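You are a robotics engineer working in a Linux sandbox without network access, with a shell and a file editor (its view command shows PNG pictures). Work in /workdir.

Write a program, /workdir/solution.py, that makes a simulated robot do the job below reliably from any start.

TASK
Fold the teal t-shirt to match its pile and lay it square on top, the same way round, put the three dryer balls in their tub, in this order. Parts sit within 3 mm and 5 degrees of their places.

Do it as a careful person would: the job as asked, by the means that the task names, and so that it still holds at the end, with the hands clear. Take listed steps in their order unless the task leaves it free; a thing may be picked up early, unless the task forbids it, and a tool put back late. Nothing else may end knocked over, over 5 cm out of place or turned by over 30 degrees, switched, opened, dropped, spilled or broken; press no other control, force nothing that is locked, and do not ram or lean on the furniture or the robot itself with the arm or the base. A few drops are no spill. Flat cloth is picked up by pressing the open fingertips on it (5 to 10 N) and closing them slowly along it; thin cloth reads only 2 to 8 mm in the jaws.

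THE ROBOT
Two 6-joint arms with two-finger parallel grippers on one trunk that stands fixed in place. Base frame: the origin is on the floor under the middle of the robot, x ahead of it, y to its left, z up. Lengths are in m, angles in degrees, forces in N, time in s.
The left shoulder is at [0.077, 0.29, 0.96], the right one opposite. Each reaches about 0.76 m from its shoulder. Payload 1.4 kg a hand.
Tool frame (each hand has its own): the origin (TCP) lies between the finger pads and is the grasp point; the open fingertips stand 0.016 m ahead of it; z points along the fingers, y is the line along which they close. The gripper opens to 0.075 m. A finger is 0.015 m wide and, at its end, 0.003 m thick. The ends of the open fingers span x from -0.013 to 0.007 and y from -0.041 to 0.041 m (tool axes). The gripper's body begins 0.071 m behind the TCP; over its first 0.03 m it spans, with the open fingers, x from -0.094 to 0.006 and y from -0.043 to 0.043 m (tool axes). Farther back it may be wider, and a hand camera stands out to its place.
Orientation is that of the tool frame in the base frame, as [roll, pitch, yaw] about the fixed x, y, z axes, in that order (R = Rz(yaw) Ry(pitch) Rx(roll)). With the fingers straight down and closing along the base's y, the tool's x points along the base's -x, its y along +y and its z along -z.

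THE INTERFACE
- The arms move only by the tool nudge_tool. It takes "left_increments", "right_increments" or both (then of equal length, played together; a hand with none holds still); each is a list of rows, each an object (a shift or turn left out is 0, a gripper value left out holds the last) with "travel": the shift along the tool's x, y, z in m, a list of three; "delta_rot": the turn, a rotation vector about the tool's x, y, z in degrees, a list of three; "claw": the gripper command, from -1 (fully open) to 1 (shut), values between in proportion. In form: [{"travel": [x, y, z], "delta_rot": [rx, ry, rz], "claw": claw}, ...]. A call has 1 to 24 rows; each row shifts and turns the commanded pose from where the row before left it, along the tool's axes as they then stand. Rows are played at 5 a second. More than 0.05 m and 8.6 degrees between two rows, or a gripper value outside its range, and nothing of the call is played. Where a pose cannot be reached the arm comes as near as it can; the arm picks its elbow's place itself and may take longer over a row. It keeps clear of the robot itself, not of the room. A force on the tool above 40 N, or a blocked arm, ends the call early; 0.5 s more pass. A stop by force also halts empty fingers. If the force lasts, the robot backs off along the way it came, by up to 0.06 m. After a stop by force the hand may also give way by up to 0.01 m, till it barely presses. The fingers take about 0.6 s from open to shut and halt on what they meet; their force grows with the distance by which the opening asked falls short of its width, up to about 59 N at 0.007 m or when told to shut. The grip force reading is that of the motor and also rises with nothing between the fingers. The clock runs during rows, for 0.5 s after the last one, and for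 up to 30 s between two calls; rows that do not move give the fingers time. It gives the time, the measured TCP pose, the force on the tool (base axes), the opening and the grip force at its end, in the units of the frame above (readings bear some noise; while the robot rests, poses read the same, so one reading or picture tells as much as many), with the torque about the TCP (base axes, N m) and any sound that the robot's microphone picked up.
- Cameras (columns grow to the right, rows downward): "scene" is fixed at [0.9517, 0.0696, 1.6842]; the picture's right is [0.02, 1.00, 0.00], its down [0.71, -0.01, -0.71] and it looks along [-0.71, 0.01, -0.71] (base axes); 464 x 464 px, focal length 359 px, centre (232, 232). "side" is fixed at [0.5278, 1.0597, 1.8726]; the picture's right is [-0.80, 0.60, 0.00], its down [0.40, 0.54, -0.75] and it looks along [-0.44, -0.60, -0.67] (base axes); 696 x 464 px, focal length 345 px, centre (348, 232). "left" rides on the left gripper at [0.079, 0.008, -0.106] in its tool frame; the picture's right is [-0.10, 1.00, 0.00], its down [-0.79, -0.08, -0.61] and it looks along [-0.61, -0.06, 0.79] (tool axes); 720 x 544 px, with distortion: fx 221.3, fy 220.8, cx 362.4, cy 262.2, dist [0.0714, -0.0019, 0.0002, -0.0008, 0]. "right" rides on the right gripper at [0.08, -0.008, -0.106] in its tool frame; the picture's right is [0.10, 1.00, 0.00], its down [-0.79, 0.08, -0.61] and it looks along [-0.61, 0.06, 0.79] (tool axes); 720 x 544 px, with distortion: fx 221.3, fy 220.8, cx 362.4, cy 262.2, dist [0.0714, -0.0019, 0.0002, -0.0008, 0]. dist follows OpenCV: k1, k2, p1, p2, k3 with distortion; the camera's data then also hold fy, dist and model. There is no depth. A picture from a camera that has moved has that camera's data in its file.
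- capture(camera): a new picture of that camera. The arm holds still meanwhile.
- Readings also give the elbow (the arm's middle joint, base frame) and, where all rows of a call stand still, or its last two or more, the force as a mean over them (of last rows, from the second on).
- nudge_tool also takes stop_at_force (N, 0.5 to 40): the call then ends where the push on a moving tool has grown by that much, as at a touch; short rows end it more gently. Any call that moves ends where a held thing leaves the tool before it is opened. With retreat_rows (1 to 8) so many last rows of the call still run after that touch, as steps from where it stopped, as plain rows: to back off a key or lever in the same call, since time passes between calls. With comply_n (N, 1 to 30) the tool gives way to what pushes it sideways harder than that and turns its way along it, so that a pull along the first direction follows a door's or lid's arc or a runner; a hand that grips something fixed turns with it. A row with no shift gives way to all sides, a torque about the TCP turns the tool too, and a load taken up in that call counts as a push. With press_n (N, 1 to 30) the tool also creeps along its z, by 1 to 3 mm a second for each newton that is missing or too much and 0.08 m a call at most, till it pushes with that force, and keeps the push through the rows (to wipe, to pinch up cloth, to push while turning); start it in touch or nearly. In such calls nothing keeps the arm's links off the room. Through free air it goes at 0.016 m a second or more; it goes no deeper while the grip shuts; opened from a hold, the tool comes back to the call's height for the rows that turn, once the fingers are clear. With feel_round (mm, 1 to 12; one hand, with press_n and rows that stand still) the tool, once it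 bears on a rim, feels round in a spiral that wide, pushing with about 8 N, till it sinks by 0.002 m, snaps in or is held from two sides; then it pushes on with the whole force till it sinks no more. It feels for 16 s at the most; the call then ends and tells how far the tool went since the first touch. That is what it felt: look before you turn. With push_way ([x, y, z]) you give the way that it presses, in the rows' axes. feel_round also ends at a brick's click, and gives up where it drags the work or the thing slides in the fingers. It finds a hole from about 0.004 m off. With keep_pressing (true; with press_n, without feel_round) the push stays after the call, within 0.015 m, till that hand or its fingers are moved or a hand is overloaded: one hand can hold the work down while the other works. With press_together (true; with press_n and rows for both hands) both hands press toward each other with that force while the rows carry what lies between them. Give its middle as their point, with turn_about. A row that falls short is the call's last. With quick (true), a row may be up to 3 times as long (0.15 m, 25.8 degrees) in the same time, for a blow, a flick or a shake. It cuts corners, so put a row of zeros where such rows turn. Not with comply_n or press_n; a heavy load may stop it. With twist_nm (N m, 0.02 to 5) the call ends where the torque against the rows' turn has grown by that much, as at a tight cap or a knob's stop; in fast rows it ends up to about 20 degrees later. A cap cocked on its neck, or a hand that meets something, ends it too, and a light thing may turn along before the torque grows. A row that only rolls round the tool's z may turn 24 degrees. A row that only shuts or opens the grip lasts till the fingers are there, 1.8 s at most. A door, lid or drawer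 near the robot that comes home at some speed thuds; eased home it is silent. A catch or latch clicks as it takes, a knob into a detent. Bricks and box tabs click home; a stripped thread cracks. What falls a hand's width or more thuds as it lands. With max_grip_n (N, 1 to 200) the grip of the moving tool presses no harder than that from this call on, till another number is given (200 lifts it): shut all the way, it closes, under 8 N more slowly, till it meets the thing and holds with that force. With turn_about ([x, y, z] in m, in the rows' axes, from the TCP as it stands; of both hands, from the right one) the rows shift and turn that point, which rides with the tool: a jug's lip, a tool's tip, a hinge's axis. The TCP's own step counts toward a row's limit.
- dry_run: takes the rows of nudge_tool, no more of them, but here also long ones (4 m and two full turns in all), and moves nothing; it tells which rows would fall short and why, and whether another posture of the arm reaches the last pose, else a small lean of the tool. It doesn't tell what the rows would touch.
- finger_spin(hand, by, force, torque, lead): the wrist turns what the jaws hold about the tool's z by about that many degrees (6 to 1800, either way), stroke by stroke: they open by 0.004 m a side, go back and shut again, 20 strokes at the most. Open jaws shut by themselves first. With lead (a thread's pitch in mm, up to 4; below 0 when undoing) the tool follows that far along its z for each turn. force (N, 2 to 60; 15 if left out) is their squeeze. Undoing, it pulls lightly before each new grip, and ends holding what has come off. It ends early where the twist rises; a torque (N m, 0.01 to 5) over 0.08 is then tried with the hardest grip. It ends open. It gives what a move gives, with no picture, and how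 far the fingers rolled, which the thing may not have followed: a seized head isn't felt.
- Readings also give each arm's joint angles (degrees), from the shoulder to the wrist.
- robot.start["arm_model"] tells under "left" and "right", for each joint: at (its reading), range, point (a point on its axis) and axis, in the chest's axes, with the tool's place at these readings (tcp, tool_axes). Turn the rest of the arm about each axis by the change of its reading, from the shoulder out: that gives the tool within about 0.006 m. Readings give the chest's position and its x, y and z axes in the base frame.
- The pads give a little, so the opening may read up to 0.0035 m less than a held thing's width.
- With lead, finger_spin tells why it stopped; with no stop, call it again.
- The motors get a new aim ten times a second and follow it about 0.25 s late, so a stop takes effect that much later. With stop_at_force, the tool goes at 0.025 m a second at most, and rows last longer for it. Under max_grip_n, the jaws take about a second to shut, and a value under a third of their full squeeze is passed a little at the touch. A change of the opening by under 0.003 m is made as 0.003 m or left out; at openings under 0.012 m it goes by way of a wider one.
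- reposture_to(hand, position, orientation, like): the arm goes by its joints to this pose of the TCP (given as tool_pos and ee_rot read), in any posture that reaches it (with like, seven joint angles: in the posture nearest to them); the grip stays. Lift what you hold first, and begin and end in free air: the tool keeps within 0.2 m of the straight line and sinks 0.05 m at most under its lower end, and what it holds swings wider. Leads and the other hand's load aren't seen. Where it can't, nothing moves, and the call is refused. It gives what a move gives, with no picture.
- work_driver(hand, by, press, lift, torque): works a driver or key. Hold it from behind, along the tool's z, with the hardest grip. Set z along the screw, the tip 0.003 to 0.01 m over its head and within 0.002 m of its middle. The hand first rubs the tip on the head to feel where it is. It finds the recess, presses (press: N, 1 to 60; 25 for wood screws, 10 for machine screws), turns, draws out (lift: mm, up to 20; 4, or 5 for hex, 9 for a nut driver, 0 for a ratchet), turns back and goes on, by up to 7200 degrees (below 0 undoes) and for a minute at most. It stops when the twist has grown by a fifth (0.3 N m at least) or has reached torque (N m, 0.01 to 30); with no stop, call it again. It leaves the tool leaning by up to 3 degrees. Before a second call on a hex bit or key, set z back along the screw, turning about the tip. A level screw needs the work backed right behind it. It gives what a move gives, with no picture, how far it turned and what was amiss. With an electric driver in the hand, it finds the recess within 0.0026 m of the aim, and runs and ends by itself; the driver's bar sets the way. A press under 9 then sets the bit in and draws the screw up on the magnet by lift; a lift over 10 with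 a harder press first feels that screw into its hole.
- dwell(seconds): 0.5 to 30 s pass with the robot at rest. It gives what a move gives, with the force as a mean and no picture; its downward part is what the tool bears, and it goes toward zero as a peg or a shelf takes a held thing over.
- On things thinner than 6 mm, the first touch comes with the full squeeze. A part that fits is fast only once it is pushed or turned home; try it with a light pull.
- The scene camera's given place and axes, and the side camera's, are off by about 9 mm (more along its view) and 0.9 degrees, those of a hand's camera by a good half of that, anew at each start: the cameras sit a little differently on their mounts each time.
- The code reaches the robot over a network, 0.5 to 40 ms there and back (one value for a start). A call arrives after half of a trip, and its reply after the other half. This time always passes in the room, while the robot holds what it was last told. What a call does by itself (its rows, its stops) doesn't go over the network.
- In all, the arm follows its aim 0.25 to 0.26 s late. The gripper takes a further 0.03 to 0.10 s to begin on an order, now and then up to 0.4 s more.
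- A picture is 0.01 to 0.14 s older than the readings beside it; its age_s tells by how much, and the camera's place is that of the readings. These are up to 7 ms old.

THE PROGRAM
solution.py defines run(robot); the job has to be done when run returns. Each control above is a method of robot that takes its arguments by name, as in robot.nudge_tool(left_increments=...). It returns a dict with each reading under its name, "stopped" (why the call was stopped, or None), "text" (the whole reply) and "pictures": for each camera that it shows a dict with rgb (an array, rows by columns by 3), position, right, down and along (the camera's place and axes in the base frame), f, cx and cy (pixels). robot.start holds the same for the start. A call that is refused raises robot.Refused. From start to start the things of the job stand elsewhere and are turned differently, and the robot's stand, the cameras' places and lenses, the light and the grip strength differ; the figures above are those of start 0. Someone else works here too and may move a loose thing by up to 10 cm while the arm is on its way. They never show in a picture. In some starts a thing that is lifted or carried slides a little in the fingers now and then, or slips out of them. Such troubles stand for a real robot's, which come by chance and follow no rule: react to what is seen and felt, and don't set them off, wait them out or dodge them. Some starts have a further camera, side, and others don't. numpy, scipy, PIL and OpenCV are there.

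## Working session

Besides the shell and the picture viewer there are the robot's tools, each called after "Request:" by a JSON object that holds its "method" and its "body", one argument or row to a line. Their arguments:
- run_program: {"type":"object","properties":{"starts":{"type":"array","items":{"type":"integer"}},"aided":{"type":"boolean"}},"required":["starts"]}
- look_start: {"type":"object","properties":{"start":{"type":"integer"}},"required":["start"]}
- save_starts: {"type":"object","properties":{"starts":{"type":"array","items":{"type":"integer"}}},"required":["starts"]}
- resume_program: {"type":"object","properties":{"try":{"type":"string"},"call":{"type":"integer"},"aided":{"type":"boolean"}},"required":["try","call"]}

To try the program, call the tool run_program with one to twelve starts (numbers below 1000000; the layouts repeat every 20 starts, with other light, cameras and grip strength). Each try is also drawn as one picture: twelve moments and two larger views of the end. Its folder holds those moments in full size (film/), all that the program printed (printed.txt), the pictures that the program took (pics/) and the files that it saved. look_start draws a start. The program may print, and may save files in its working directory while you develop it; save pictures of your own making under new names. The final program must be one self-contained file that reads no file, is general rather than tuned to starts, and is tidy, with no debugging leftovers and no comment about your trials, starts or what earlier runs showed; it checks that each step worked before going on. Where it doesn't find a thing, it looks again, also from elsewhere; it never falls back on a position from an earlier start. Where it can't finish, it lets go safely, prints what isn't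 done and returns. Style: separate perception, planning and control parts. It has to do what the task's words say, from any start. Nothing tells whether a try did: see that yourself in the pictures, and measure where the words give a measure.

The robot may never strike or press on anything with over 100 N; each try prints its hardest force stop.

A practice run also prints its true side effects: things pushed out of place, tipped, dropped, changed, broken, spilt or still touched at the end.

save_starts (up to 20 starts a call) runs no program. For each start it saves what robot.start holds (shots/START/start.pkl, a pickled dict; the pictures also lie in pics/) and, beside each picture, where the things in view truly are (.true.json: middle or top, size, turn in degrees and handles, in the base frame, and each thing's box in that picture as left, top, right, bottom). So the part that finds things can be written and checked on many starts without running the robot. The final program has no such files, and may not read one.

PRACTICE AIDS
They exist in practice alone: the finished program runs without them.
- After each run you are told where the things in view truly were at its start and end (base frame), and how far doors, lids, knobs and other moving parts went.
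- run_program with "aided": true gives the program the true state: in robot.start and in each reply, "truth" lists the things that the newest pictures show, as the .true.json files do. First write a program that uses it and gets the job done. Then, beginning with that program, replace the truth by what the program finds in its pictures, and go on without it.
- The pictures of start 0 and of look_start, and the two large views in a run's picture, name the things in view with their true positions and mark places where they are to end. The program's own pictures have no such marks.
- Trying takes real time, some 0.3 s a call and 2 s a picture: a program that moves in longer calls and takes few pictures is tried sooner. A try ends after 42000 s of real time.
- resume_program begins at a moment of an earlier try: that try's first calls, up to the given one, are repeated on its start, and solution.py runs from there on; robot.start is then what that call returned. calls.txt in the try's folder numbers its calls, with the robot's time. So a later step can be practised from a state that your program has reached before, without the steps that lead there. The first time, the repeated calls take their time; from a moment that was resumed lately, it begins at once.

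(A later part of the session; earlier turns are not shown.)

View /workdir/view/b.png

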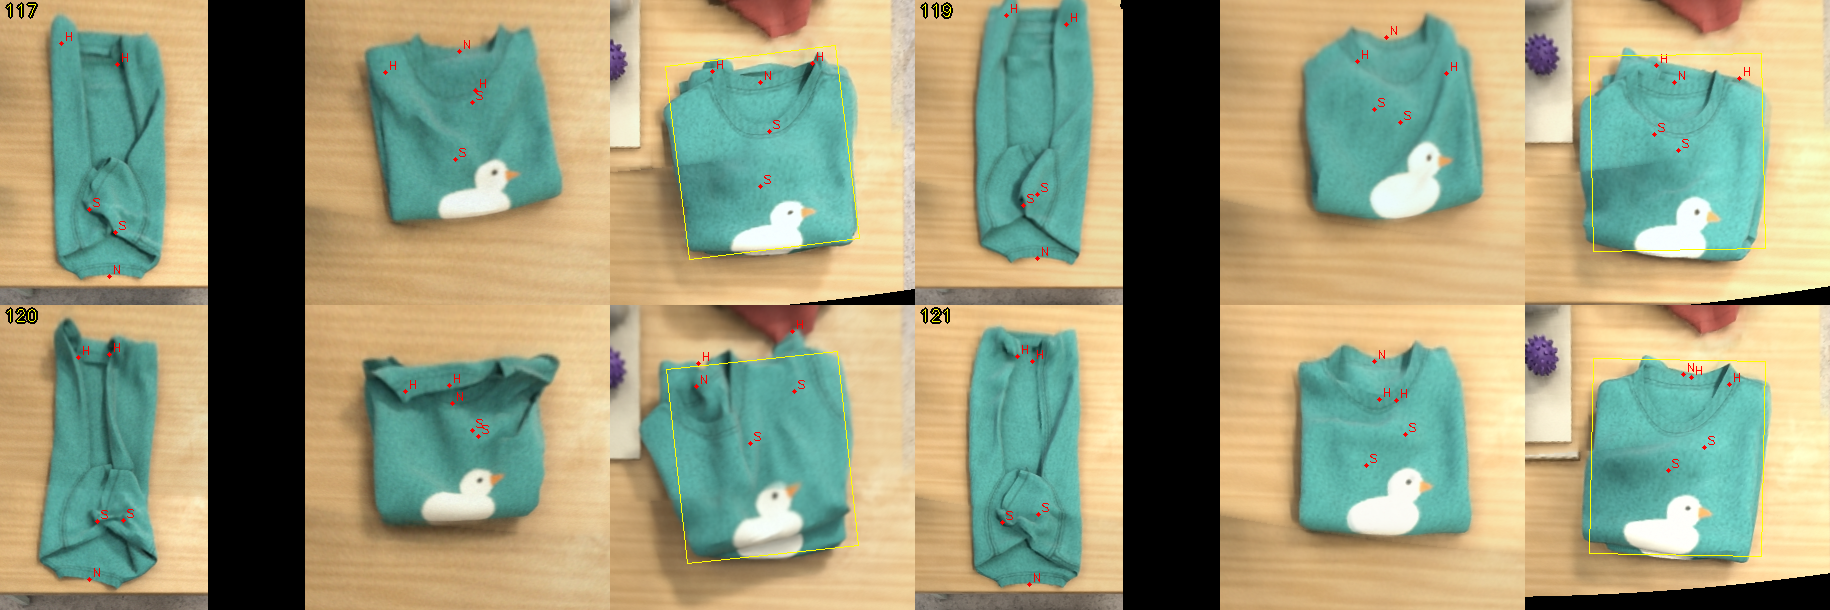

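View /workdir/view/a.png

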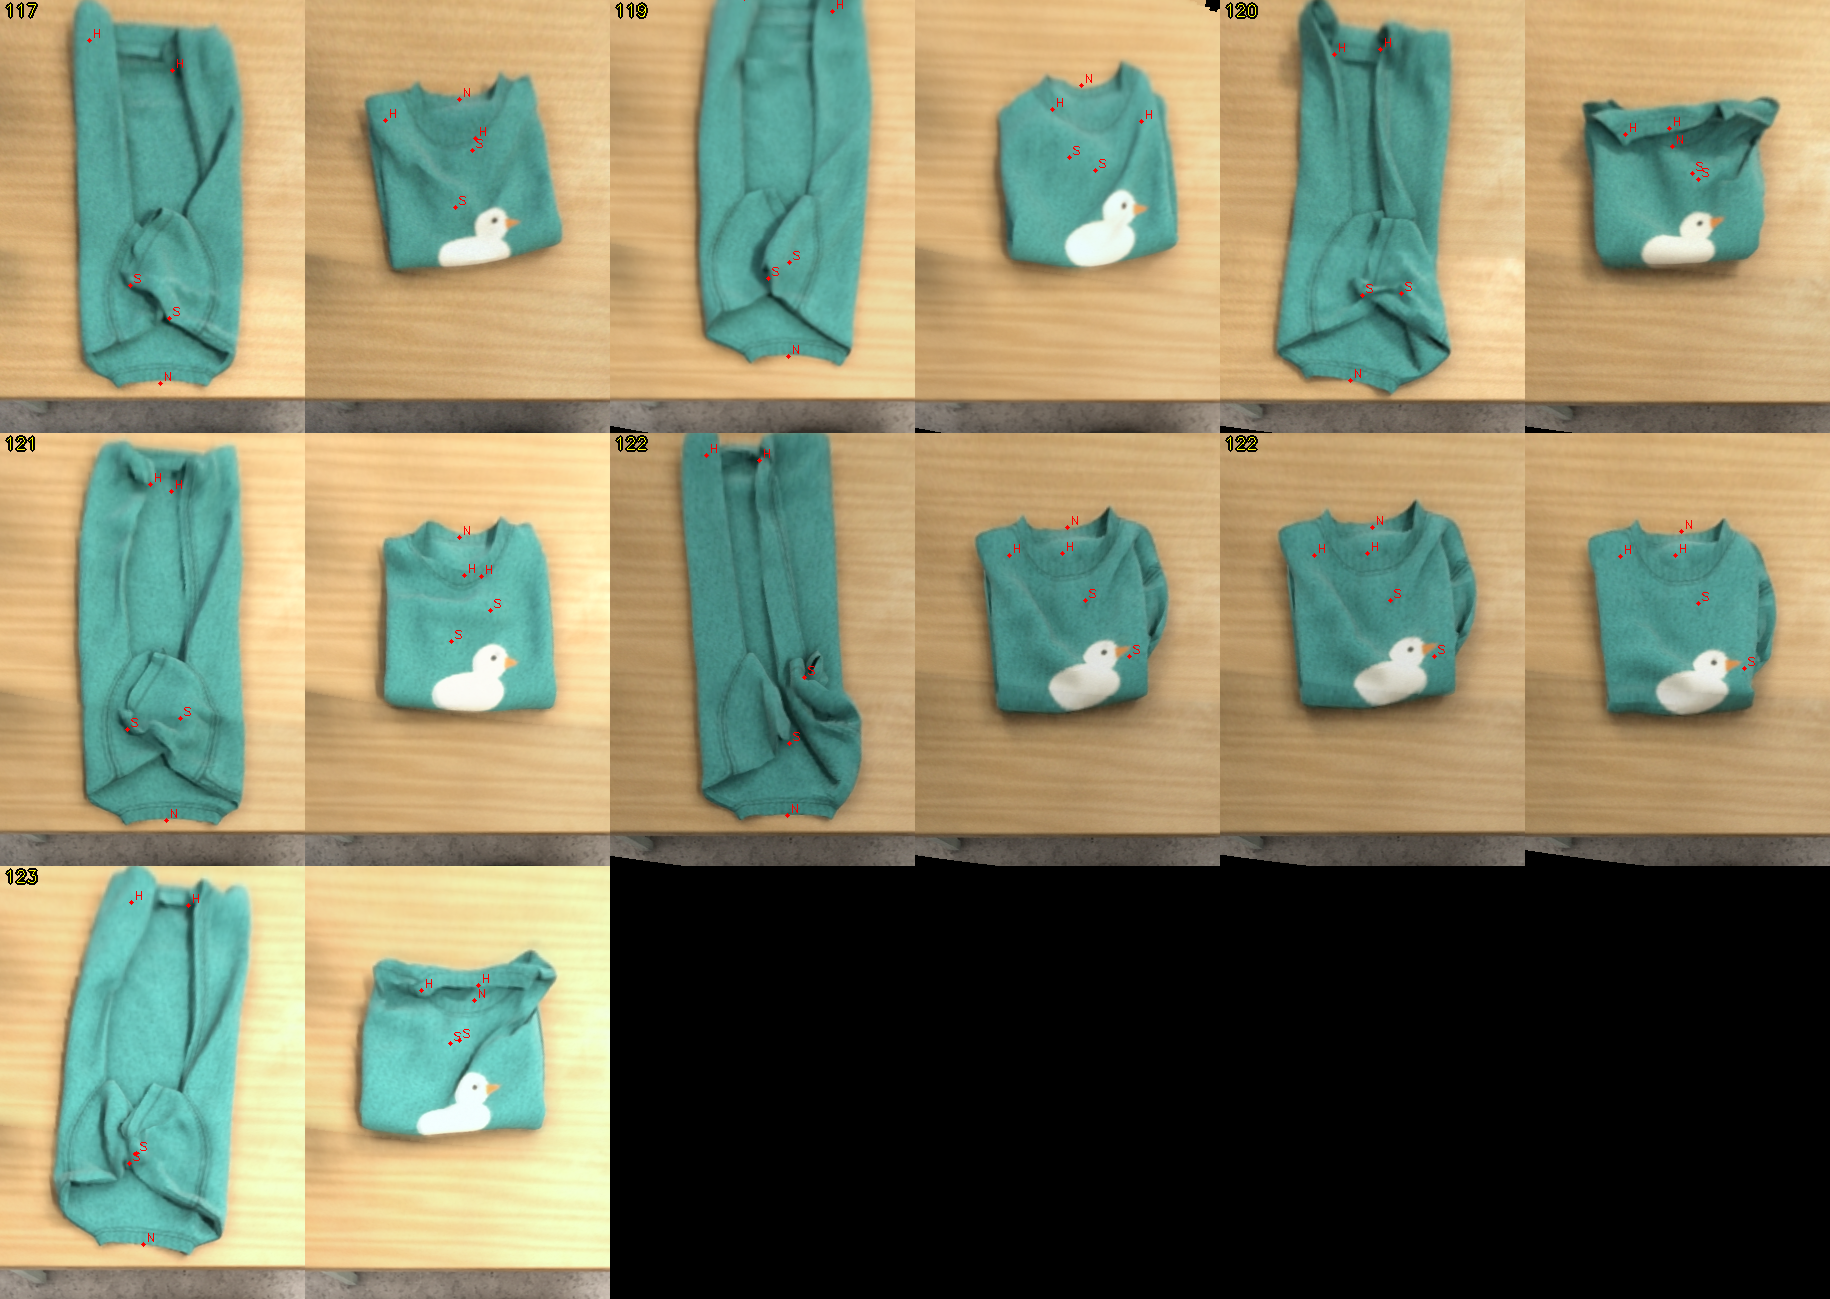

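```bash
cd /workdir && for n in 120 123 121; do echo "--- $n"; sed -n '/== fold_across/,/== stack/p' runs/022_start$n/notes.txt | grep -vE 'closer' | cut -c1-420; done
```

```text
--- 120
227 t=194 == fold_across min 90 ([[653, 257, 766], [659, 200, 760], [351, 222, 759], [354, 174, 747], [245, 238, 742]], 0.804)
227 t=194   body Box([0.482, 0.209] hd 172.0 L 0.475 W 0.356) shoulders [0.106, 0.094] hems [0.075, 0.114]
227 t=194   strip Box([0.475, 0.215] hd 176.9 L 0.469 W 0.192) match 0.89
227 t=194   box Box([0.475, 0.215] hd 176.9 L 0.469 W 0.192) match 0.89 length 0.456
235 t=202   pressed [('left', 10.0, [0.001, 0.001, 0.006], 0.743), ('right', 14.3, [0.003, 0.007, 0.031], 0.749)]
236 t=204   shut [('left', 0.0019), ('right', 0.0026)]
236 t=204   held {'left': [0.292, 0.314], 'right': [0.27, 0.142]} [(0.0019, 24, -90), (0.0026, 26, 82)] ([[653, 257, 766], [659, 200, 760], [353, 223, 759], [352, 174, 747], [245, 237, 744]], 0.804)
238 t=205   carried [[[0.285, 0.317, 0.785], [0.274, 0.129, 0.785]]] at [[0.284, 0.314, 0.784], [0.274, 0.131, 0.787]] [0.0019, 0.0026] ([[646, 257, 765], [651, 203, 760], [345, 221, 764], [343, 175, 747], [239, 231, 770]], 0.804)
240 t=206   carried [[[0.285, 0.323, 0.785], [0.274, 0.123, 0.785]]] at [[0.284, 0.32, 0.785], [0.272, 0.123, 0.784]] [0.0019, 0.0026] ([[643, 257, 765], [649, 203, 760], [341, 219, 766], [339, 178, 747], [249, 230, 775]], 0.804)
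242 t=206   carried [[[0.285, 0.329, 0.785], [0.274, 0.117, 0.785]]] at [[0.285, 0.327, 0.785], [0.272, 0.119, 0.785]] [0.0019, 0.0026] ([[643, 257, 765], [649, 203, 760], [341, 214, 767], [337, 183, 748], [254, 229, 781]], 0.804)
242 t=206   took {'middle': [0.28, 0.223], 'held': [0.281, 0.223], 'span': 0.217, 'skew': 0.0} span 0.209
244 t=211   carried [[[0.191, 0.337, 0.89], [0.179, 0.12, 0.89]], [[0.236, 0.334, 0.825], [0.224, 0.117, 0.825]], [[0.57, 0.316, 0.77], [0.558, 0.099, 0.77]]] at [[0.568, 0.316, 0.774], [0.554, 0.102, 0.777]] [0.0019, 0.0022] ([[554, 275, 756], [560, 220, 759], [497, 184, 755], [505, 191, 763], [542, 219, 794]], 0.805)
249 t=215   let go ([[553, 275, 756], [560, 220, 759], [496, 184, 755], [504, 191, 764], [538, 216, 780]], 0.813)
249 t=215 == stack min 99 ([[553, 275, 756], [560, 220, 759], [496, 184, 755], [504, 191, 764], [538, 216, 780]], 0.813)
--- 123
249 t=217 == fold_across min 103 ([[675, 236, 750], [671, 165, 757], [361, 230, 781], [349, 239, 747], [247, 221, 743]], 0.786)
249 t=217   body Box([0.475, 0.213] hd 177.1 L 0.475 W 0.356) shoulders [0.104, 0.11] hems [0.116, 0.078]
249 t=217   strip Box([0.479, 0.209] hd 174.1 L 0.465 W 0.211) match 0.92
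249 t=217   box Box([0.479, 0.209] hd 174.1 L 0.465 W 0.211) match 0.92 length 0.461
258 t=226   pressed [('left', 9.2, [0.0, -0.0, 0.007], 0.742), ('right', 9.7, [0.009, 0.019, 0.03], 0.748)]
259 t=232   shut [('left', 0.0021), ('right', 0.0054)]
259 t=232   held {'left': [0.301, 0.314], 'right': [0.277, 0.159]} [(0.0021, 24, -90), (0.0054, 29, 82)] ([[674, 237, 751], [670, 166, 756], [362, 233, 780], [348, 242, 747], [267, 226, 748]], 0.785)
261 t=233   carried [[[0.298, 0.318, 0.785], [0.268, 0.134, 0.785]]] at [[0.296, 0.315, 0.784], [0.268, 0.14, 0.787]] [0.0021, 0.0048] ([[670, 237, 751], [667, 166, 756], [362, 237, 781], [340, 243, 749], [274, 216, 780]], 0.802)
263 t=234   carried [[[0.299, 0.324, 0.785], [0.267, 0.128, 0.785]]] at [[0.298, 0.32, 0.786], [0.268, 0.138, 0.786]] [0.0021, 0.0048] ([[669, 237, 751], [665, 166, 757], [360, 236, 778], [339, 244, 751], [276, 216, 782]], 0.802)
265 t=235   carried [[[0.3, 0.33, 0.785], [0.266, 0.122, 0.785]]] at [[0.296, 0.324, 0.786], [0.269, 0.136, 0.789]] [0.0021, 0.0045] ([[668, 237, 751], [664, 166, 757], [358, 236, 777], [338, 245, 753], [277, 217, 783]], 0.806)
265 t=235   took {'middle': [0.283, 0.226], 'held': [0.288, 0.226], 'span': 0.196, 'skew': 0.012} span 0.191
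267 t=240   carried [[[0.205, 0.333, 0.89], [0.166, 0.14, 0.89]], [[0.245, 0.329, 0.825], [0.215, 0.135, 0.825]], [[0.563, 0.296, 0.77], [0.563, 0.099, 0.77]]] at [[0.563, 0.29, 0.774], [0.56, 0.107, 0.776]] [0.0021, 0.0045] ([[565, 255, 749], [570, 183, 756], [502, 207, 745], [500, 219, 764], [553, 188, 776]], 0.795)
272 t=244   let go ([[565, 255, 750], [571, 184, 754], [502, 207, 745], [499, 219, 764], [552, 189, 776]], 0.798)
272 t=244 == stack min 116 ([[565, 255, 750], [571, 184, 754], [502, 207, 745], [499, 219, 764], [552, 189, 776]], 0.798)
--- 121
242 t=211 == fold_across min 100 ([[656, 213, 752], [647, 186, 754], [350, 241, 766], [364, 175, 762], [236, 192, 742]], 0.779)
242 t=211   body Box([0.483, 0.199] hd -178.0 L 0.475 W 0.356) shoulders [0.098, 0.101] hems [0.103, 0.085]
242 t=211   strip Box([0.471, 0.199] hd -179.2 L 0.468 W 0.199) match 0.94
242 t=211   box Box([0.471, 0.199] hd -179.2 L 0.468 W 0.199) match 0.94 length 0.464
250 t=219   pressed [('left', 17.9, [0.001, -0.001, 0.007], 0.745), ('right', 8.6, [0.008, 0.013, 0.022], 0.743)]
251 t=220   shut [('left', 0.0025), ('right', 0.0034)]
251 t=220   held {'left': [0.286, 0.272], 'right': [0.269, 0.125]} [(0.0025, 26, -82), (0.0034, 27, 90)] ([[651, 210, 752], [641, 184, 753], [352, 242, 766], [359, 175, 763], [253, 204, 750]], 0.779)
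253 t=222   carried [[[0.276, 0.28, 0.786], [0.272, 0.106, 0.786]]] at [[0.275, 0.279, 0.783], [0.273, 0.11, 0.786]] [0.0025, 0.0034] ([[650, 210, 752], [641, 184, 753], [353, 235, 770], [353, 171, 764], [264, 195, 788]], 0.797)
255 t=223   carried [[[0.275, 0.286, 0.786], [0.272, 0.1, 0.786]]] at [[0.275, 0.285, 0.785], [0.272, 0.106, 0.785]] [0.0025, 0.0034] ([[649, 210, 752], [639, 184, 753], [353, 232, 770], [348, 171, 764], [264, 196, 789]], 0.797)
257 t=223   carried [[[0.275, 0.292, 0.786], [0.272, 0.094, 0.786]]] at [[0.275, 0.288, 0.785], [0.275, 0.105, 0.788]] [0.0025, 0.0034] ([[649, 210, 752], [639, 184, 753], [352, 232, 770], [346, 172, 765], [264, 197, 791]], 0.8)
257 t=223   took {'middle': [0.274, 0.193], 'held': [0.277, 0.193], 'span': 0.188, 'skew': 0.006} span 0.183
259 t=228   carried [[[0.191, 0.286, 0.891], [0.179, 0.098, 0.891]], [[0.232, 0.287, 0.826], [0.228, 0.099, 0.826]], [[0.551, 0.291, 0.771], [0.568, 0.104, 0.771]]] at [[0.552, 0.287, 0.773], [0.562, 0.111, 0.775]] [0.0025, 0.0031] ([[545, 200, 749], [542, 180, 748], [461, 217, 753], [500, 169, 754], [544, 198, 779]], 0.79)
264 t=232   let go ([[543, 201, 749], [541, 180, 748], [460, 217, 752], [499, 169, 755], [590, 208, 753]], 0.782)
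264 t=232 == stack min 111 ([[543, 201, 749], [541, 180, 748], [460, 217, 752], [499, 169, 755], [590, 208, 753]], 0.782)
```

```bash
cd /workdir && cat tools/fixed.py tools/seq2.py tools/raw.py; sed -n '/== stack/,$p' runs/022_start122/notes.txt | cut -c1-330
```

```text
"fixed.py NNN cam count starts..: last fixed-camera shots, cropped round the shirt"
import sys; A=sys.argv[1:]
exec(open('/workdir/tools/offline.py').read())
ims=[];L=[]
for n in A[3:]:
    d=f'runs/{A[0]}_start{n}'; F=iter(sorted([f for f in glob.glob(d+'/pics/*.png') if '/000_' not in f],key=lambda f:int(os.path.basename(f).split('_')[0]))); row=[]; tr=None
    for e in load(d):
        tr=next((t for t in e.get('truth') or [] if t['name']=='teal t-shirt'),tr)
        if e['name']!='capture': continue
        f=next(F)
        if e['args']['camera']!=A[1] or not({'fold_across','stack'}&set(e['stack']) or 'BallJob' in str(e['stack']) or e['stack'][-3:-1]==['new','<lambda>']): continue
        c=e['cam']; p=(np.array(tr['centre'])-c['position'])@np.array([c['right'],c['down'],c['along']]).T; u=(p[:2]/p[2]*c['f']+(c['cx'],c['cy'])).astype(int); r=int(0.27*c['f']/p[2])
        im=cv2.copyMakeBorder(cv2.imread(f),r,r,r,r,0)[u[1]:u[1]+2*r,u[0]:u[0]+2*r]; row.append((cv2.resize(im,(230,230),interpolation=cv2.INTER_CUBIC),f'{n} {e["n"]}'))
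    row=row[-int(A[2]):]; row+=[(np.zeros((230,230,3),np.uint8),'')]*(int(A[2])-len(row))
    ims+=[r[0] for r in row]; L+=[r[1] for r in row]
mont(ims,int(A[2]),'view/a.png',1.0,L)
"seq2.py NNN starts..: every look from flat to strip, larger"
__name__='x'
exec(open('/workdir/tools/tops.py').read())
ims=[];L=[]; g=Grid((0.17,-0.06),(0.76,0.56),0.0018); N=6
for n in sys.argv[2:]:
    K=[(a,b,P) for a,b,P in looks(f'runs/{sys.argv[1]}_start{n}') if {'measure','fold_sides','fold_sleeves','fold_hem','draw_clear','fold_across'}&set(a.stack)]
    m=max(i for i,k in enumerate(K) if 'measure' in k[0].stack and i+1<len(K) and 'measure' not in K[i+1][0].stack); K=K[m:][:N]
    ims+=[top([a,b],P,g) for a,b,P in K]+[np.zeros((9,9,3),np.uint8)]*(N-len(K)); L+=[n]+['']*(N-1)
mont(ims,N,'view/a.png',1.0,L)
"raw.py NNN step hand starts..: the hand camera's own pictures of a step's looks, cropped round the shirt"
__name__='x'
exec(open('/workdir/tools/tops.py').read())
ims=[];L=[]
for n in sys.argv[4:]:
    V=[v for v in cached(f'runs/{sys.argv[1]}_start{n}') if sys.argv[2] in v.stack and v.hand==sys.argv[3] and 'find' in v.stack][-1:]
    for v in V:
        c=np.array([x for x in v.truth if x['name']=='teal t-shirt'][0]['centre']); u=np.clip(v.pixels(c).astype(int),0,(719,543)); r=int(0.2*221/np.linalg.norm(c-v.position)*1.25)
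        im=cv2.copyMakeBorder(v.rgb[:,:,::-1],r,r,r,r,0)[u[1]:u[1]+2*r,u[0]:u[0]+2*r]; ims.append(cv2.resize(im,(440,440),interpolation=cv2.INTER_CUBIC)); L.append(n)
mont(ims,4,'view/a.png',1.0,L)
257 t=232 == stack min 112 ([[567, 283, 746], [570, 216, 755], [441, 132, 763], [511, 187, 765], [603, 210, 750]], 0.79)
266 t=239   pile Box([0.409, -0.382] hd -9.3 L 0.227 W 0.208)
272 t=244   box Box([0.496, 0.2] hd 4.0 L 0.231 W 0.221) match 0.90 length 0.238
278 t=249   closer [0.376, 0.284] [-2.0, -0.0] slant 1.6 lean 24
279 t=249   closer [0.396, 0.112] [-8.0, -1.0] slant 1.6 lean 25
280 t=251   pressed [('left', 10.7, [0.002, -0.0, 0.013], 0.744), ('right', 11.4, [0.007, 0.008, 0.034], 0.748)]
281 t=254   shut [('left', 0.0066), ('right', 0.0009)]
286 t=258   closer [0.396, 0.112] [-12.0, -1.0] slant 0.7 lean 24
287 t=260   pressed [('right', 12.4, [0.007, 0.006, 0.035], 0.749)]
288 t=261   shut [('right', 0.0006)]
293 t=265   closer [0.396, 0.112] [-19.0, -1.0] slant -0.1 lean 24
294 t=267   pressed [('right', 13.8, [0.008, 0.008, 0.035], 0.749)]
295 t=268   shut [('right', 0.0006)]
298 t=272 PRINT stack: the right hand gets no cloth between its fingers
303 t=274   let go ([[566, 281, 746], [568, 213, 755], [426, 126, 759], [507, 184, 765], [597, 205, 749]], 0.784)
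303 t=274 == stack min 131 ([[566, 281, 746], [568, 213, 755], [426, 126, 759], [507, 184, 765], [597, 205, 749]], 0.784)
314 t=283   pile Box([0.41, -0.382] hd -9.6 L 0.228 W 0.207)
320 t=287   box Box([0.489, 0.201] hd 3.0 L 0.227 W 0.217) match 0.90 length 0.232
326 t=293   closer [0.374, 0.284] [-2.0, -0.0] slant 1.7 lean 24
327 t=293   closer [0.426, 0.108] [-7.0, -0.0] slant 1.8 lean 25
328 t=295   pressed [('left', 10.0, [0.003, 0.0, 0.013], 0.744), ('right', 10.8, [0.012, 0.013, 0.037], 0.749)]
329 t=297   shut [('left', 0.0054), ('right', 0.0036)]
330 t=298 LATE
```

```bash
cd /workdir && sed -n '/def fold_across/,/def stack/p' src_ctx13/60_job.py; sed -n '/def let_go/,/def put_down/p' src_ctx13/50_handling.py; cat exp/v6.py
```

```text
    def fold_across(self):
        """Draw the shirt nearer by its shoulders, then roll them over onto the hem, low enough for the sleeves to stay in."""
        scout, handler, table = self.scout, self.handler, self.scout.table
        cloth = self.follow_body()
        strip = find_strip(cloth, self.body)
        held, middle, span = handler.take_end(cloth, strip, SHOULDER_BITE)
        top = scout.pile.length + EXTRA_LENGTH - strip.length / 2 + strip.local(held)[0]

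        def station(ahead, height):
            return pair_places(middle - ahead * strip.way, span, -strip.way, table.height + height)

        def route(back, short):
            end = back - DRAG_SLACK + 2 * top + FOLD_LOOP - short
            return [station(back, DRAG_HEIGHT), station(back + 0.045, 0.02 + ROLL_HEIGHT), station(back + 0.13, ROLL_HEIGHT),
                    station(end - 0.09, ROLL_HEIGHT), station(end - 0.02, 0.052), station(end, 0.03)]

        back = table.near - 0.035 - middle[0]
        handler.carry((route(back + less, short) for less, short in ((0, 0), (0.012, 0), (0, 0.015), (0.012, 0.025), (0.025, 0.04))),
                      0.16, handler.headings(), END_LEAN)
        handler.let_go(HANDS, -ACROSS_SWEEP * strip.way if ACROSS_SWEEP else None)
        return self.stack

    def stack(self):
    def let_go(self, hands=HANDS, sweep=None):
        """Open the holding hands and lift them clear, after a sweep that strokes the pinched edge flat if one is given."""
        arms, hands = self.arms, [hand for hand in hands if hand in self.holding]
        self.holding, self.pressing = self.holding - set(hands), False
        if hands:
            with suppress(Trouble):
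                arms.grip(hands, 0.03)
                if sweep is not None:
                    arms.move({hand: [arms.aim[hand][0] + at(sweep, 0)] for hand in hands}, 0.08)
                elif min(arms.turn(hand).apply([0, 0, -1])[2] for hand in hands) < np.cos(np.radians(20)):
                    arms.move({hand: [arms.aim[hand][0] + arms.turn(hand).apply([0, 0, -0.04])] for hand in hands}, 0.2)
            arms.rise(hands, 0.13)

    def put_down(self):
MINUTES=140
CUTS=dict(open_up=40,spread_out=62,measure=75,fetch=0,balls=0)
ORDER=list(range(100,112))
def VARIANTS(n):
    k=ORDER.index(n) if n in ORDER else n%12
    a,b,c=k%2,k//2%2,k//4%2
    return dict(LEAST_MATCH=0.68,SIZE_TOLERANCE=0.09,ACROSS_SWEEP=(0.0,0.03)[a],SWEEP=(0.0,0.025)[b],FOLD_BITE=(0.03,0.04)[a^c],LAST_LEAN=(24.0,10.0)[c^b])
```

```bash
cd /workdir && for d in runs/02[012]_start*; do grep -q '== stack' $d/notes.txt || continue; echo "${d#runs/} $(head -1 $d/notes.txt | cut -c14-140)"; sed -n '/== fold_across/,/== stack/p' $d/notes.txt | grep -E 'carried|let go' | tail -3 | sed -E 's/.*(carried|let go)/\1/; s/carried.* at /at /; s/\(\[\[[0-9, -]*\], \[[0-9, -]*\], \[[0-9, -]*\], \[[0-9, -]*\], /N /' | tail -2 | tr '\n' ' '; echo; done
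```

```text
020_start81  {'LEAST_MATCH': 0.68, 'SIZE_TOLERANCE': 0.09, 'FIRST': -1, 'ROLL_HEIGHT': 0.065, 'SWEEP': 0.0, 'FOLD_BITE': 0.04}
at [[0.549, 0.298, 0.775], [0.552, 0.131, 0.773]] [0.0025, 0.0032] N [540, 222, 777]], 0.789) let go N [542, 224, 771]], 0.798) 
020_start82  {'LEAST_MATCH': 0.68, 'SIZE_TOLERANCE': 0.09, 'FIRST': 1, 'ROLL_HEIGHT': 0.085, 'SWEEP': 0.025, 'FOLD_BITE': 0.03}
at [[0.515, 0.312, 0.771], [0.544, 0.128, 0.769]] [0.0052, 0.0044] N [498, 191, 780]], 0.801) let go N [509, 193, 791]], 0.815) 
020_start83  {'LEAST_MATCH': 0.68, 'SIZE_TOLERANCE': 0.09, 'FIRST': -1, 'ROLL_HEIGHT': 0.065, 'SWEEP': 0.025, 'FOLD_BITE': 0.04}
at [[0.53, 0.288, 0.772], [0.539, 0.112, 0.775]] [0.003, 0.0033] N [523, 199, 786]], 0.798) let go N [566, 202, 771]], 0.796) 
020_start87  {'LEAST_MATCH': 0.68, 'SIZE_TOLERANCE': 0.09, 'FIRST': -1, 'ROLL_HEIGHT': 0.065, 'SWEEP': 0.025, 'FOLD_BITE': 0.03}
at [[0.552, 0.307, 0.775], [0.552, 0.114, 0.776]] [0.0018, 0.002] N [539, 186, 788]], 0.798) let go N [570, 204, 747]], 0.787) 
020_start88  {'LEAST_MATCH': 0.68, 'SIZE_TOLERANCE': 0.09, 'FIRST': 1, 'ROLL_HEIGHT': 0.085, 'SWEEP': 0.0, 'FOLD_BITE': 0.03}
at [[0.529, 0.319, 0.772], [0.521, 0.128, 0.777]] [0.003, 0.0032] N [513, 218, 777]], 0.791) let go N [525, 220, 774]], 0.793) 
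020_start89  {'LEAST_MATCH': 0.68, 'SIZE_TOLERANCE': 0.09, 'FIRST': -1, 'ROLL_HEIGHT': 0.065, 'SWEEP': 0.0, 'FOLD_BITE': 0.04}
at [[0.532, 0.317, 0.769], [0.53, 0.156, 0.773]] [0.0031, 0.0049] N [529, 266, 774]], 0.792) let go N [548, 266, 785]], 0.794) 
020_start91  {'LEAST_MATCH': 0.68, 'SIZE_TOLERANCE': 0.09, 'FIRST': 1, 'ROLL_HEIGHT': 0.065, 'SWEEP': 0.025, 'FOLD_BITE': 0.04}
at [[0.538, 0.312, 0.773], [0.524, 0.122, 0.776]] [0.0026, 0.004] N [512, 205, 776]], 0.793) let go N [517, 203, 785]], 0.802) 
021_start101  {'LEAST_MATCH': 0.68, 'SIZE_TOLERANCE': 0.09, 'ACROSS_SWEEP': 0.03, 'SWEEP': 0.0, 'FOLD_BITE': 0.04, 'LAST_LEAN': 24.0}
at [[0.544, 0.311, 0.773], [0.548, 0.143, 0.782]] [0.0031, 0.0028] N [540, 207, 784]], 0.797) let go N [581, 214, 742]], 0.778) 
021_start103  {'LEAST_MATCH': 0.68, 'SIZE_TOLERANCE': 0.09, 'ACROSS_SWEEP': 0.03, 'SWEEP': 0.025, 'FOLD_BITE': 0.04, 'LAST_LEAN': 10.0}
at [[0.53, 0.288, 0.774], [0.534, 0.106, 0.774]] [0.0017, 0.0035] N [516, 192, 778]], 0.798) let go N [542, 189, 770]], 0.804) 
021_start104  {'LEAST_MATCH': 0.68, 'SIZE_TOLERANCE': 0.09, 'ACROSS_SWEEP': 0.0, 'SWEEP': 0.0, 'FOLD_BITE': 0.04, 'LAST_LEAN': 10.0}
at [[0.547, 0.227, 0.774], [0.54, 0.064, 0.773]] [0.0024, 0.0028] N [531, 142, 773]], 0.791) let go N [538, 145, 765]], 0.792) 
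021_start105  {'LEAST_MATCH': 0.68, 'SIZE_TOLERANCE': 0.09, 'ACROSS_SWEEP': 0.03, 'SWEEP': 0.0, 'FOLD_BITE': 0.03, 'LAST_LEAN': 10.0}
at [[0.525, 0.322, 0.772], [0.545, 0.123, 0.773]] [0.0015, 0.0024] N [525, 188, 783]], 0.793) let go N [547, 189, 784]], 0.799) 
021_start106  {'LEAST_MATCH': 0.68, 'SIZE_TOLERANCE': 0.09, 'ACROSS_SWEEP': 0.0, 'SWEEP': 0.025, 'FOLD_BITE': 0.04, 'LAST_LEAN': 24.0}
at [[0.566, 0.282, 0.774], [0.577, 0.129, 0.778]] [0.0027, 0.0029] N [566, 182, 782]], 0.788) let go N [604, 190, 760]], 0.789) 
021_start107  {'LEAST_MATCH': 0.68, 'SIZE_TOLERANCE': 0.09, 'ACROSS_SWEEP': 0.03, 'SWEEP': 0.025, 'FOLD_BITE': 0.03, 'LAST_LEAN': 24.0}
at [[0.551, 0.305, 0.775], [0.565, 0.102, 0.769]] [0.0023, 0.0017] N [540, 211, 782]], 0.785) let go N [549, 216, 793]], 0.806) 
021_start109  {'LEAST_MATCH': 0.68, 'SIZE_TOLERANCE': 0.09, 'ACROSS_SWEEP': 0.03, 'SWEEP': 0.0, 'FOLD_BITE': 0.04, 'LAST_LEAN': 24.0}
at [[0.539, 0.306, 0.77], [0.534, 0.128, 0.772]] [0.0027, 0.0042] N [523, 223, 775]], 0.787) let go N [582, 208, 781]], 0.797) 
021_start110  {'LEAST_MATCH': 0.68, 'SIZE_TOLERANCE': 0.09, 'ACROSS_SWEEP': 0.0, 'SWEEP': 0.025, 'FOLD_BITE': 0.03, 'LAST_LEAN': 10.0}
at [[0.542, 0.288, 0.772], [0.548, 0.121, 0.777]] [0.0031, 0.0038] N [533, 214, 781]], 0.794) let go N [537, 212, 768]], 0.799) 
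021_start111  {'LEAST_MATCH': 0.68, 'SIZE_TOLERANCE': 0.09, 'ACROSS_SWEEP': 0.03, 'SWEEP': 0.025, 'FOLD_BITE': 0.04, 'LAST_LEAN': 10.0}
at [[0.558, 0.3, 0.772], [0.56, 0.123, 0.777]] [0.0022, 0.0036] N [549, 223, 774]], 0.795) let go N [555, 217, 776]], 0.801) 
022_start117  {'SKEW_GAIN': 1.0, 'SKEW_BIAS': 0.008, 'MOST_MISMATCH': 0.16, 'MOST_OVERHANG': -1.0}
at [[0.561, 0.312, 0.773], [0.575, 0.118, 0.774]] [0.0023, 0.0029] N [556, 198, 783]], 0.788) let go N [596, 208, 753]], 0.786) 
022_start119  {'SKEW_GAIN': 1.0, 'SKEW_BIAS': 0.008, 'MOST_MISMATCH': 0.16, 'MOST_OVERHANG': 0.02}
at [[0.579, 0.277, 0.769], [0.597, 0.094, 0.775]] [0.0023, 0.0019] N [581, 172, 779]], 0.792) let go N [614, 192, 742]], 0.79) 
022_start120  {'SKEW_GAIN': 1.0, 'SKEW_BIAS': 0.0, 'MOST_MISMATCH': 0.16, 'MOST_OVERHANG': 0.02}
at [[0.568, 0.316, 0.774], [0.554, 0.102, 0.777]] [0.0019, 0.0022] N [542, 219, 794]], 0.805) let go N [538, 216, 780]], 0.813) 
022_start121  {'SKEW_GAIN': 1.0, 'SKEW_BIAS': 0.008, 'MOST_MISMATCH': 0.16, 'MOST_OVERHANG': 0.02}
at [[0.552, 0.287, 0.773], [0.562, 0.111, 0.775]] [0.0025, 0.0031] N [544, 198, 779]], 0.79) let go N [590, 208, 753]], 0.782) 
022_start122  {'SKEW_GAIN': 1.0, 'SKEW_BIAS': 0.0, 'MOST_MISMATCH': 0.16, 'MOST_OVERHANG': -1.0}
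at [[0.559, 0.31, 0.772], [0.577, 0.108, 0.77]] [0.0018, 0.0021] N [548, 197, 786]], 0.793) let go N [603, 210, 750]], 0.79) 
022_start123  {'SKEW_GAIN': 1.0, 'SKEW_BIAS': 0.008, 'MOST_MISMATCH': 0.16, 'MOST_OVERHANG': -1.0}
at [[0.563, 0.29, 0.774], [0.56, 0.107, 0.776]] [0.0021, 0.0045] N [553, 188, 776]], 0.795) let go N [552, 189, 776]], 0.798) 
```

```bash
cd /workdir && python tools/fixed.py 022 scene 4 117 119 120 121 122 123; cp view/a.png view/b.png; python tools/fixed.py 022 side 4 117 119 120 121 122 123
```

```text
(no output)
```

```bash
cd /workdir && for d in runs/02[012]_start*; do grep -q '== stack' $d/notes.txt || continue; echo "${d#runs/} $(head -1 $d/notes.txt | grep -oE "FOLD_BITE': [0-9.]+")"; sed -n '/== stack/,/took/p' $d/notes.txt | grep -E 'closer|pressed|shut|held' | sed -E 's/^[0-9]+ t=[0-9]+ +//; s/\(\[\[.*//' | cut -c1-200; done
```

```text
020_start81 FOLD_BITE': 0.04
closer [0.364, 0.308] [-8.0, -0.0] slant -2.5 lean 24
closer [0.364, 0.136] [0.0, 0.0] slant -2.2 lean 27
pressed [('left', 11.5, [0.004, 0.0, 0.013], 0.747), ('right', 6.8, [0.013, 0.018, 0.03], 0.744)]
held {'left': [0.394, 0.303], 'right': [0.386, 0.151]} [(0.0072, 26, -83), (0.0072, 32, 83)] 
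020_start82 FOLD_BITE': 0.03
closer [0.348, 0.284] [-2.0, -0.0] slant 2.7 lean 24
closer [0.39, 0.114] [-0.0, -0.0] slant 0.6 lean 24
pressed [('left', 9.4, [0.002, -0.0, 0.01], 0.744), ('right', 10.7, [0.009, 0.013, 0.035], 0.749)]
held {'left': [0.367, 0.284], 'right': [0.398, 0.123]} [(0.0056, 25, -75), (0.0044, 30, -263)] 
020_start83 FOLD_BITE': 0.04
closer [0.35, 0.272] [0.0, 0.0] slant -0.4 lean 22
closer [0.37, 0.116] [-1.0, -0.0] slant -0.3 lean 22
pressed [('left', 12.6, [0.004, 0.0, 0.013], 0.746), ('right', 8.3, [0.013, 0.016, 0.032], 0.747)]
held {'left': [0.385, 0.269], 'right': [0.397, 0.134]} [(0.0069, 26, -75), (0.0063, 29, 90)] 
020_start87 FOLD_BITE': 0.03
closer [0.368, 0.294] [-2.0, -0.0] slant -0.2 lean 23
closer [0.368, 0.132] [-4.0, -0.0] slant 0.8 lean 26
pressed [('left', 10.3, [0.004, -0.001, 0.013], 0.745), ('right', 9.8, [0.011, 0.018, 0.031], 0.746)]
held {'left': [0.392, 0.291], 'right': [0.383, 0.143]} [(0.0068, 25, -83), (0.0052, 31, 90)] 
020_start88 FOLD_BITE': 0.03
closer [0.364, 0.354] [-10.0, 1.0] slant 2.4 lean 22
closer [0.346, 0.168] [-4.0, 1.0] slant -0.6 lean 25
pressed [('left', 11.1, [0.003, -0.0, 0.012], 0.744), ('right', 8.6, [0.012, 0.019, 0.035], 0.748)]
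held {'left': [0.383, 0.352], 'right': [0.363, 0.177]} [(0.0057, 21, -90), (0.0053, 32, 82)] 
020_start89 FOLD_BITE': 0.04
closer [0.38, 0.318] [-10.0, -0.0] slant 5.8 lean 26
closer [0.392, 0.168] [-16.0, -0.0] slant -4.1 lean 27
pressed [('left', 8.6, [0.003, 0.0, 0.013], 0.737), ('right', 10.8, [0.014, 0.02, 0.045], 0.754)]
held {'left': [0.392, 0.315], 'right': [0.407, 0.184]} [(0.0043, 25, -82), (0.0041, 36, 83)] 
020_start91 FOLD_BITE': 0.04
closer [0.38, 0.33] [-5.0, 0.0] slant 0.3 lean 25
closer [0.37, 0.144] [-11.0, 1.0] slant 2.6 lean 24
pressed [('left', 7.8, [0.004, 0.0, 0.011], 0.742), ('right', 11.0, [0.006, 0.013, 0.036], 0.749)]
held {'left': [0.406, 0.328], 'right': [0.381, 0.152]} [(0.0084, 24, -90), (0.0044, 31, 83)] 
021_start101 FOLD_BITE': 0.04
closer [0.356, 0.33] [-6.0, -0.0] slant -2.4 lean 25
closer [0.36, 0.158] [-2.0, -0.0] slant -2.3 lean 28
pressed [('left', 12.2, [0.003, 0.0, 0.012], 0.747), ('right', 10.0, [0.014, 0.022, 0.04], 0.743)]
held {'left': [0.386, 0.327], 'right': [0.388, 0.175]} [(0.0074, 25, -83), (0.0065, 33, 82)] 
021_start103 FOLD_BITE': 0.04
closer [0.36, 0.262] [-2.0, -0.0] slant -0.6 lean 22
closer [0.368, 0.092] [-0.0, -0.0] slant 0.0 lean 22
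pressed [('left', 11.3, [0.003, -0.002, 0.013], 0.746), ('right', 7.5, [0.012, 0.014, 0.029], 0.745)]
held {'left': [0.391, 0.258], 'right': [0.392, 0.106]} [(0.0087, 26, -75), (0.0061, 28, -262)] 
021_start104 FOLD_BITE': 0.04
closer [0.366, 0.26] [-4.0, 1.0] slant -3.9 lean 20
closer [0.358, 0.07] [6.0, -1.0] slant -2.3 lean 26
pressed [('left', 13.2, [0.003, -0.002, 0.016], 0.749), ('right', 6.1, [0.01, 0.013, 0.024], 0.743)]
held {'left': [0.399, 0.252], 'right': [0.384, 0.082]} [(0.0078, 26, -90), (0.0086, 28, 83)] 
021_start105 FOLD_BITE': 0.03
closer [0.356, 0.29] [-4.0, -0.0] slant 4.1 lean 23
closer [0.368, 0.128] [-6.0, -0.0] slant -2.4 lean 23
pressed [('left', 9.8, [0.003, -0.0, 0.011], 0.744), ('right', 8.6, [0.015, 0.017, 0.032], 0.745)]
held {'left': [0.379, 0.289], 'right': [0.39, 0.147]} [(0.0055, 24, -83), (0.0077, 29, -270)] 
021_start106 FOLD_BITE': 0.04
closer [0.39, 0.286] [-5.0, -1.0] slant 1.1 lean 23
closer [0.404, 0.118] [-0.0, -0.0] slant 0.9 lean 28
pressed [('left', 9.5, [0.006, -0.001, 0.014], 0.745), ('right', 7.8, [0.016, 0.017, 0.031], 0.744)]
held {'left': [0.423, 0.283], 'right': [0.426, 0.129]} [(0.0069, 26, -75), (0.0073, 31, -262)] 
021_start107 FOLD_BITE': 0.03
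closer [0.376, 0.278] [-1.0, -0.0] slant 0.3 lean 23
closer [0.392, 0.098] [-0.0, -0.0] slant 1.6 lean 24
pressed [('left', 7.5, [0.008, 0.013, 0.01], 0.742), ('right', 11.1, [0.013, 0.013, 0.03], 0.744)]
held {'left': [0.398, 0.29], 'right': [0.412, 0.112]} [(0.0063, 24, -75), (0.0029, 28, -263)] 
021_start109 FOLD_BITE': 0.04
closer [0.378, 0.284] [-6.0, -0.0] slant 5.9 lean 26
closer [0.386, 0.116] [-18.0, -1.0] slant -4.4 lean 26
pressed [('left', 7.1, [0.003, -0.001, 0.013], 0.742), ('right', 9.3, [0.016, 0.02, 0.037], 0.75)]
held {'left': [0.404, 0.281], 'right': [0.418, 0.135]} [(0.0061, 25, -83), (0.0084, 32, 90)] 
021_start110 FOLD_BITE': 0.03
closer [0.372, 0.28] [2.0, 0.0] slant 1.5 lean 24
closer [0.362, 0.102] [-4.0, -0.0] slant -0.8 lean 23
pressed [('left', 10.1, [0.003, 0.001, 0.013], 0.744), ('right', 8.6, [0.014, 0.015, 0.027], 0.743)]
held {'left': [0.389, 0.278], 'right': [0.385, 0.118]} [(0.0072, 25, -82), (0.0053, 28, 90)] 
021_start111 FOLD_BITE': 0.04
closer [0.38, 0.278] [-4.0, -1.0] slant -0.5 lean 25
closer [0.406, 0.104] [-8.0, -1.0] slant 3.7 lean 25
pressed [('left', 12.5, [0.007, -0.001, 0.013], 0.743), ('right', 12.4, [0.007, 0.007, 0.033], 0.747)]
held {'left': [0.41, 0.276], 'right': [0.416, 0.107]} [(0.0079, 25, -75), (0.0018, 30, -263)] 
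022_start117 
closer [0.388, 0.278] [-5.0, -1.0] slant -1.4 lean 25
closer [0.414, 0.096] [-2.0, -0.0] slant 0.4 lean 28
pressed [('left', 10.2, [0.005, -0.0, 0.015], 0.746), ('right', 9.5, [0.018, 0.017, 0.039], 0.743)]
shut [('left', 0.0071), ('right', 0.0078)]
held {'left': [0.414, 0.275], 'right': [0.439, 0.115]} [(0.0071, 26, -75), (0.0078, 33, 90)] 
took {'middle': [0.423, 0.19], 'held': [0.427, 0.191], 'span': 0.189, 'skew': -0.0} span 0.184
022_start119 
closer [0.396, 0.264] [-3.0, -0.0] slant -1.4 lean 22
closer [0.412, 0.08] [-3.0, -0.0] slant 1.1 lean 25
pressed [('left', 12.0, [0.008, 0.001, 0.018], 0.747), ('right', 6.7, [0.014, 0.014, 0.028], 0.743)]
shut [('left', 0.008), ('right', 0.0053)]
held {'left': [0.428, 0.261], 'right': [0.433, 0.096]} [(0.008, 26, -75), (0.0053, 28, 90)] 
took {'middle': [0.428, 0.175], 'held': [0.431, 0.175], 'span': 0.192, 'skew': 0.007} span 0.187
022_start120 
closer [0.39, 0.298] [0.0, 0.0] slant 1.3 lean 21
closer [0.402, 0.12] [-4.0, -0.0] slant 3.1 lean 23
pressed [('left', 10.3, [0.006, 0.001, 0.014], 0.745), ('right', 10.3, [0.008, 0.01, 0.036], 0.75)]
shut [('left', 0.007), ('right', 0.0013)]
closer [0.402, 0.12] [-2.0, -0.0] slant 0.6 lean 22
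pressed [('right', 11.6, [0.008, 0.01, 0.037], 0.75)]
shut [('right', 0.0019)]
closer [0.402, 0.12] [-2.0, -0.0] slant -0.2 lean 22
pressed [('right', 9.7, [0.006, 0.012, 0.036], 0.749)]
shut [('right', 0.0019)]
held {'left': [0.418, 0.295], 'right': [0.402, 0.13]} [(0.007, 25, -83), (0.0019, 30, 83)] 
took {'middle': [0.409, 0.209], 'held': [0.41, 0.209], 'span': 0.197, 'skew': -0.012} span 0.192
022_start121 
closer [0.382, 0.282] [-6.0, -0.0] slant -2.8 lean 24
closer [0.378, 0.1] [-0.0, -0.0] slant -2.9 lean 24
pressed [('left', 13.0, [0.005, -0.0, 0.015], 0.747), ('right', 8.3, [0.013, 0.016, 0.028], 0.744)]
shut [('left', 0.0071), ('right', 0.0065)]
held {'left': [0.41, 0.28], 'right': [0.402, 0.116]} [(0.0071, 26, -83), (0.0065, 29, -270)] 
took {'middle': [0.403, 0.192], 'held': [0.406, 0.192], 'span': 0.187, 'skew': 0.014} span 0.182
022_start122 
closer [0.376, 0.284] [-2.0, -0.0] slant 1.6 lean 24
closer [0.396, 0.112] [-8.0, -1.0] slant 1.6 lean 25
pressed [('left', 10.7, [0.002, -0.0, 0.013], 0.744), ('right', 11.4, [0.007, 0.008, 0.034], 0.748)]
shut [('left', 0.0066), ('right', 0.0009)]
closer [0.396, 0.112] [-12.0, -1.0] slant 0.7 lean 24
pressed [('right', 12.4, [0.007, 0.006, 0.035], 0.749)]
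shut [('right', 0.0006)]
closer [0.396, 0.112] [-19.0, -1.0] slant -0.1 lean 24
pressed [('right', 13.8, [0.008, 0.008, 0.035], 0.749)]
shut [('right', 0.0006)]
closer [0.374, 0.284] [-2.0, -0.0] slant 1.7 lean 24
closer [0.426, 0.108] [-7.0, -0.0] slant 1.8 lean 25
pressed [('left', 10.0, [0.003, 0.0, 0.013], 0.744), ('right', 10.8, [0.012, 0.013, 0.037], 0.749)]
shut [('left', 0.0054), ('right', 0.0036)]
022_start123 
```

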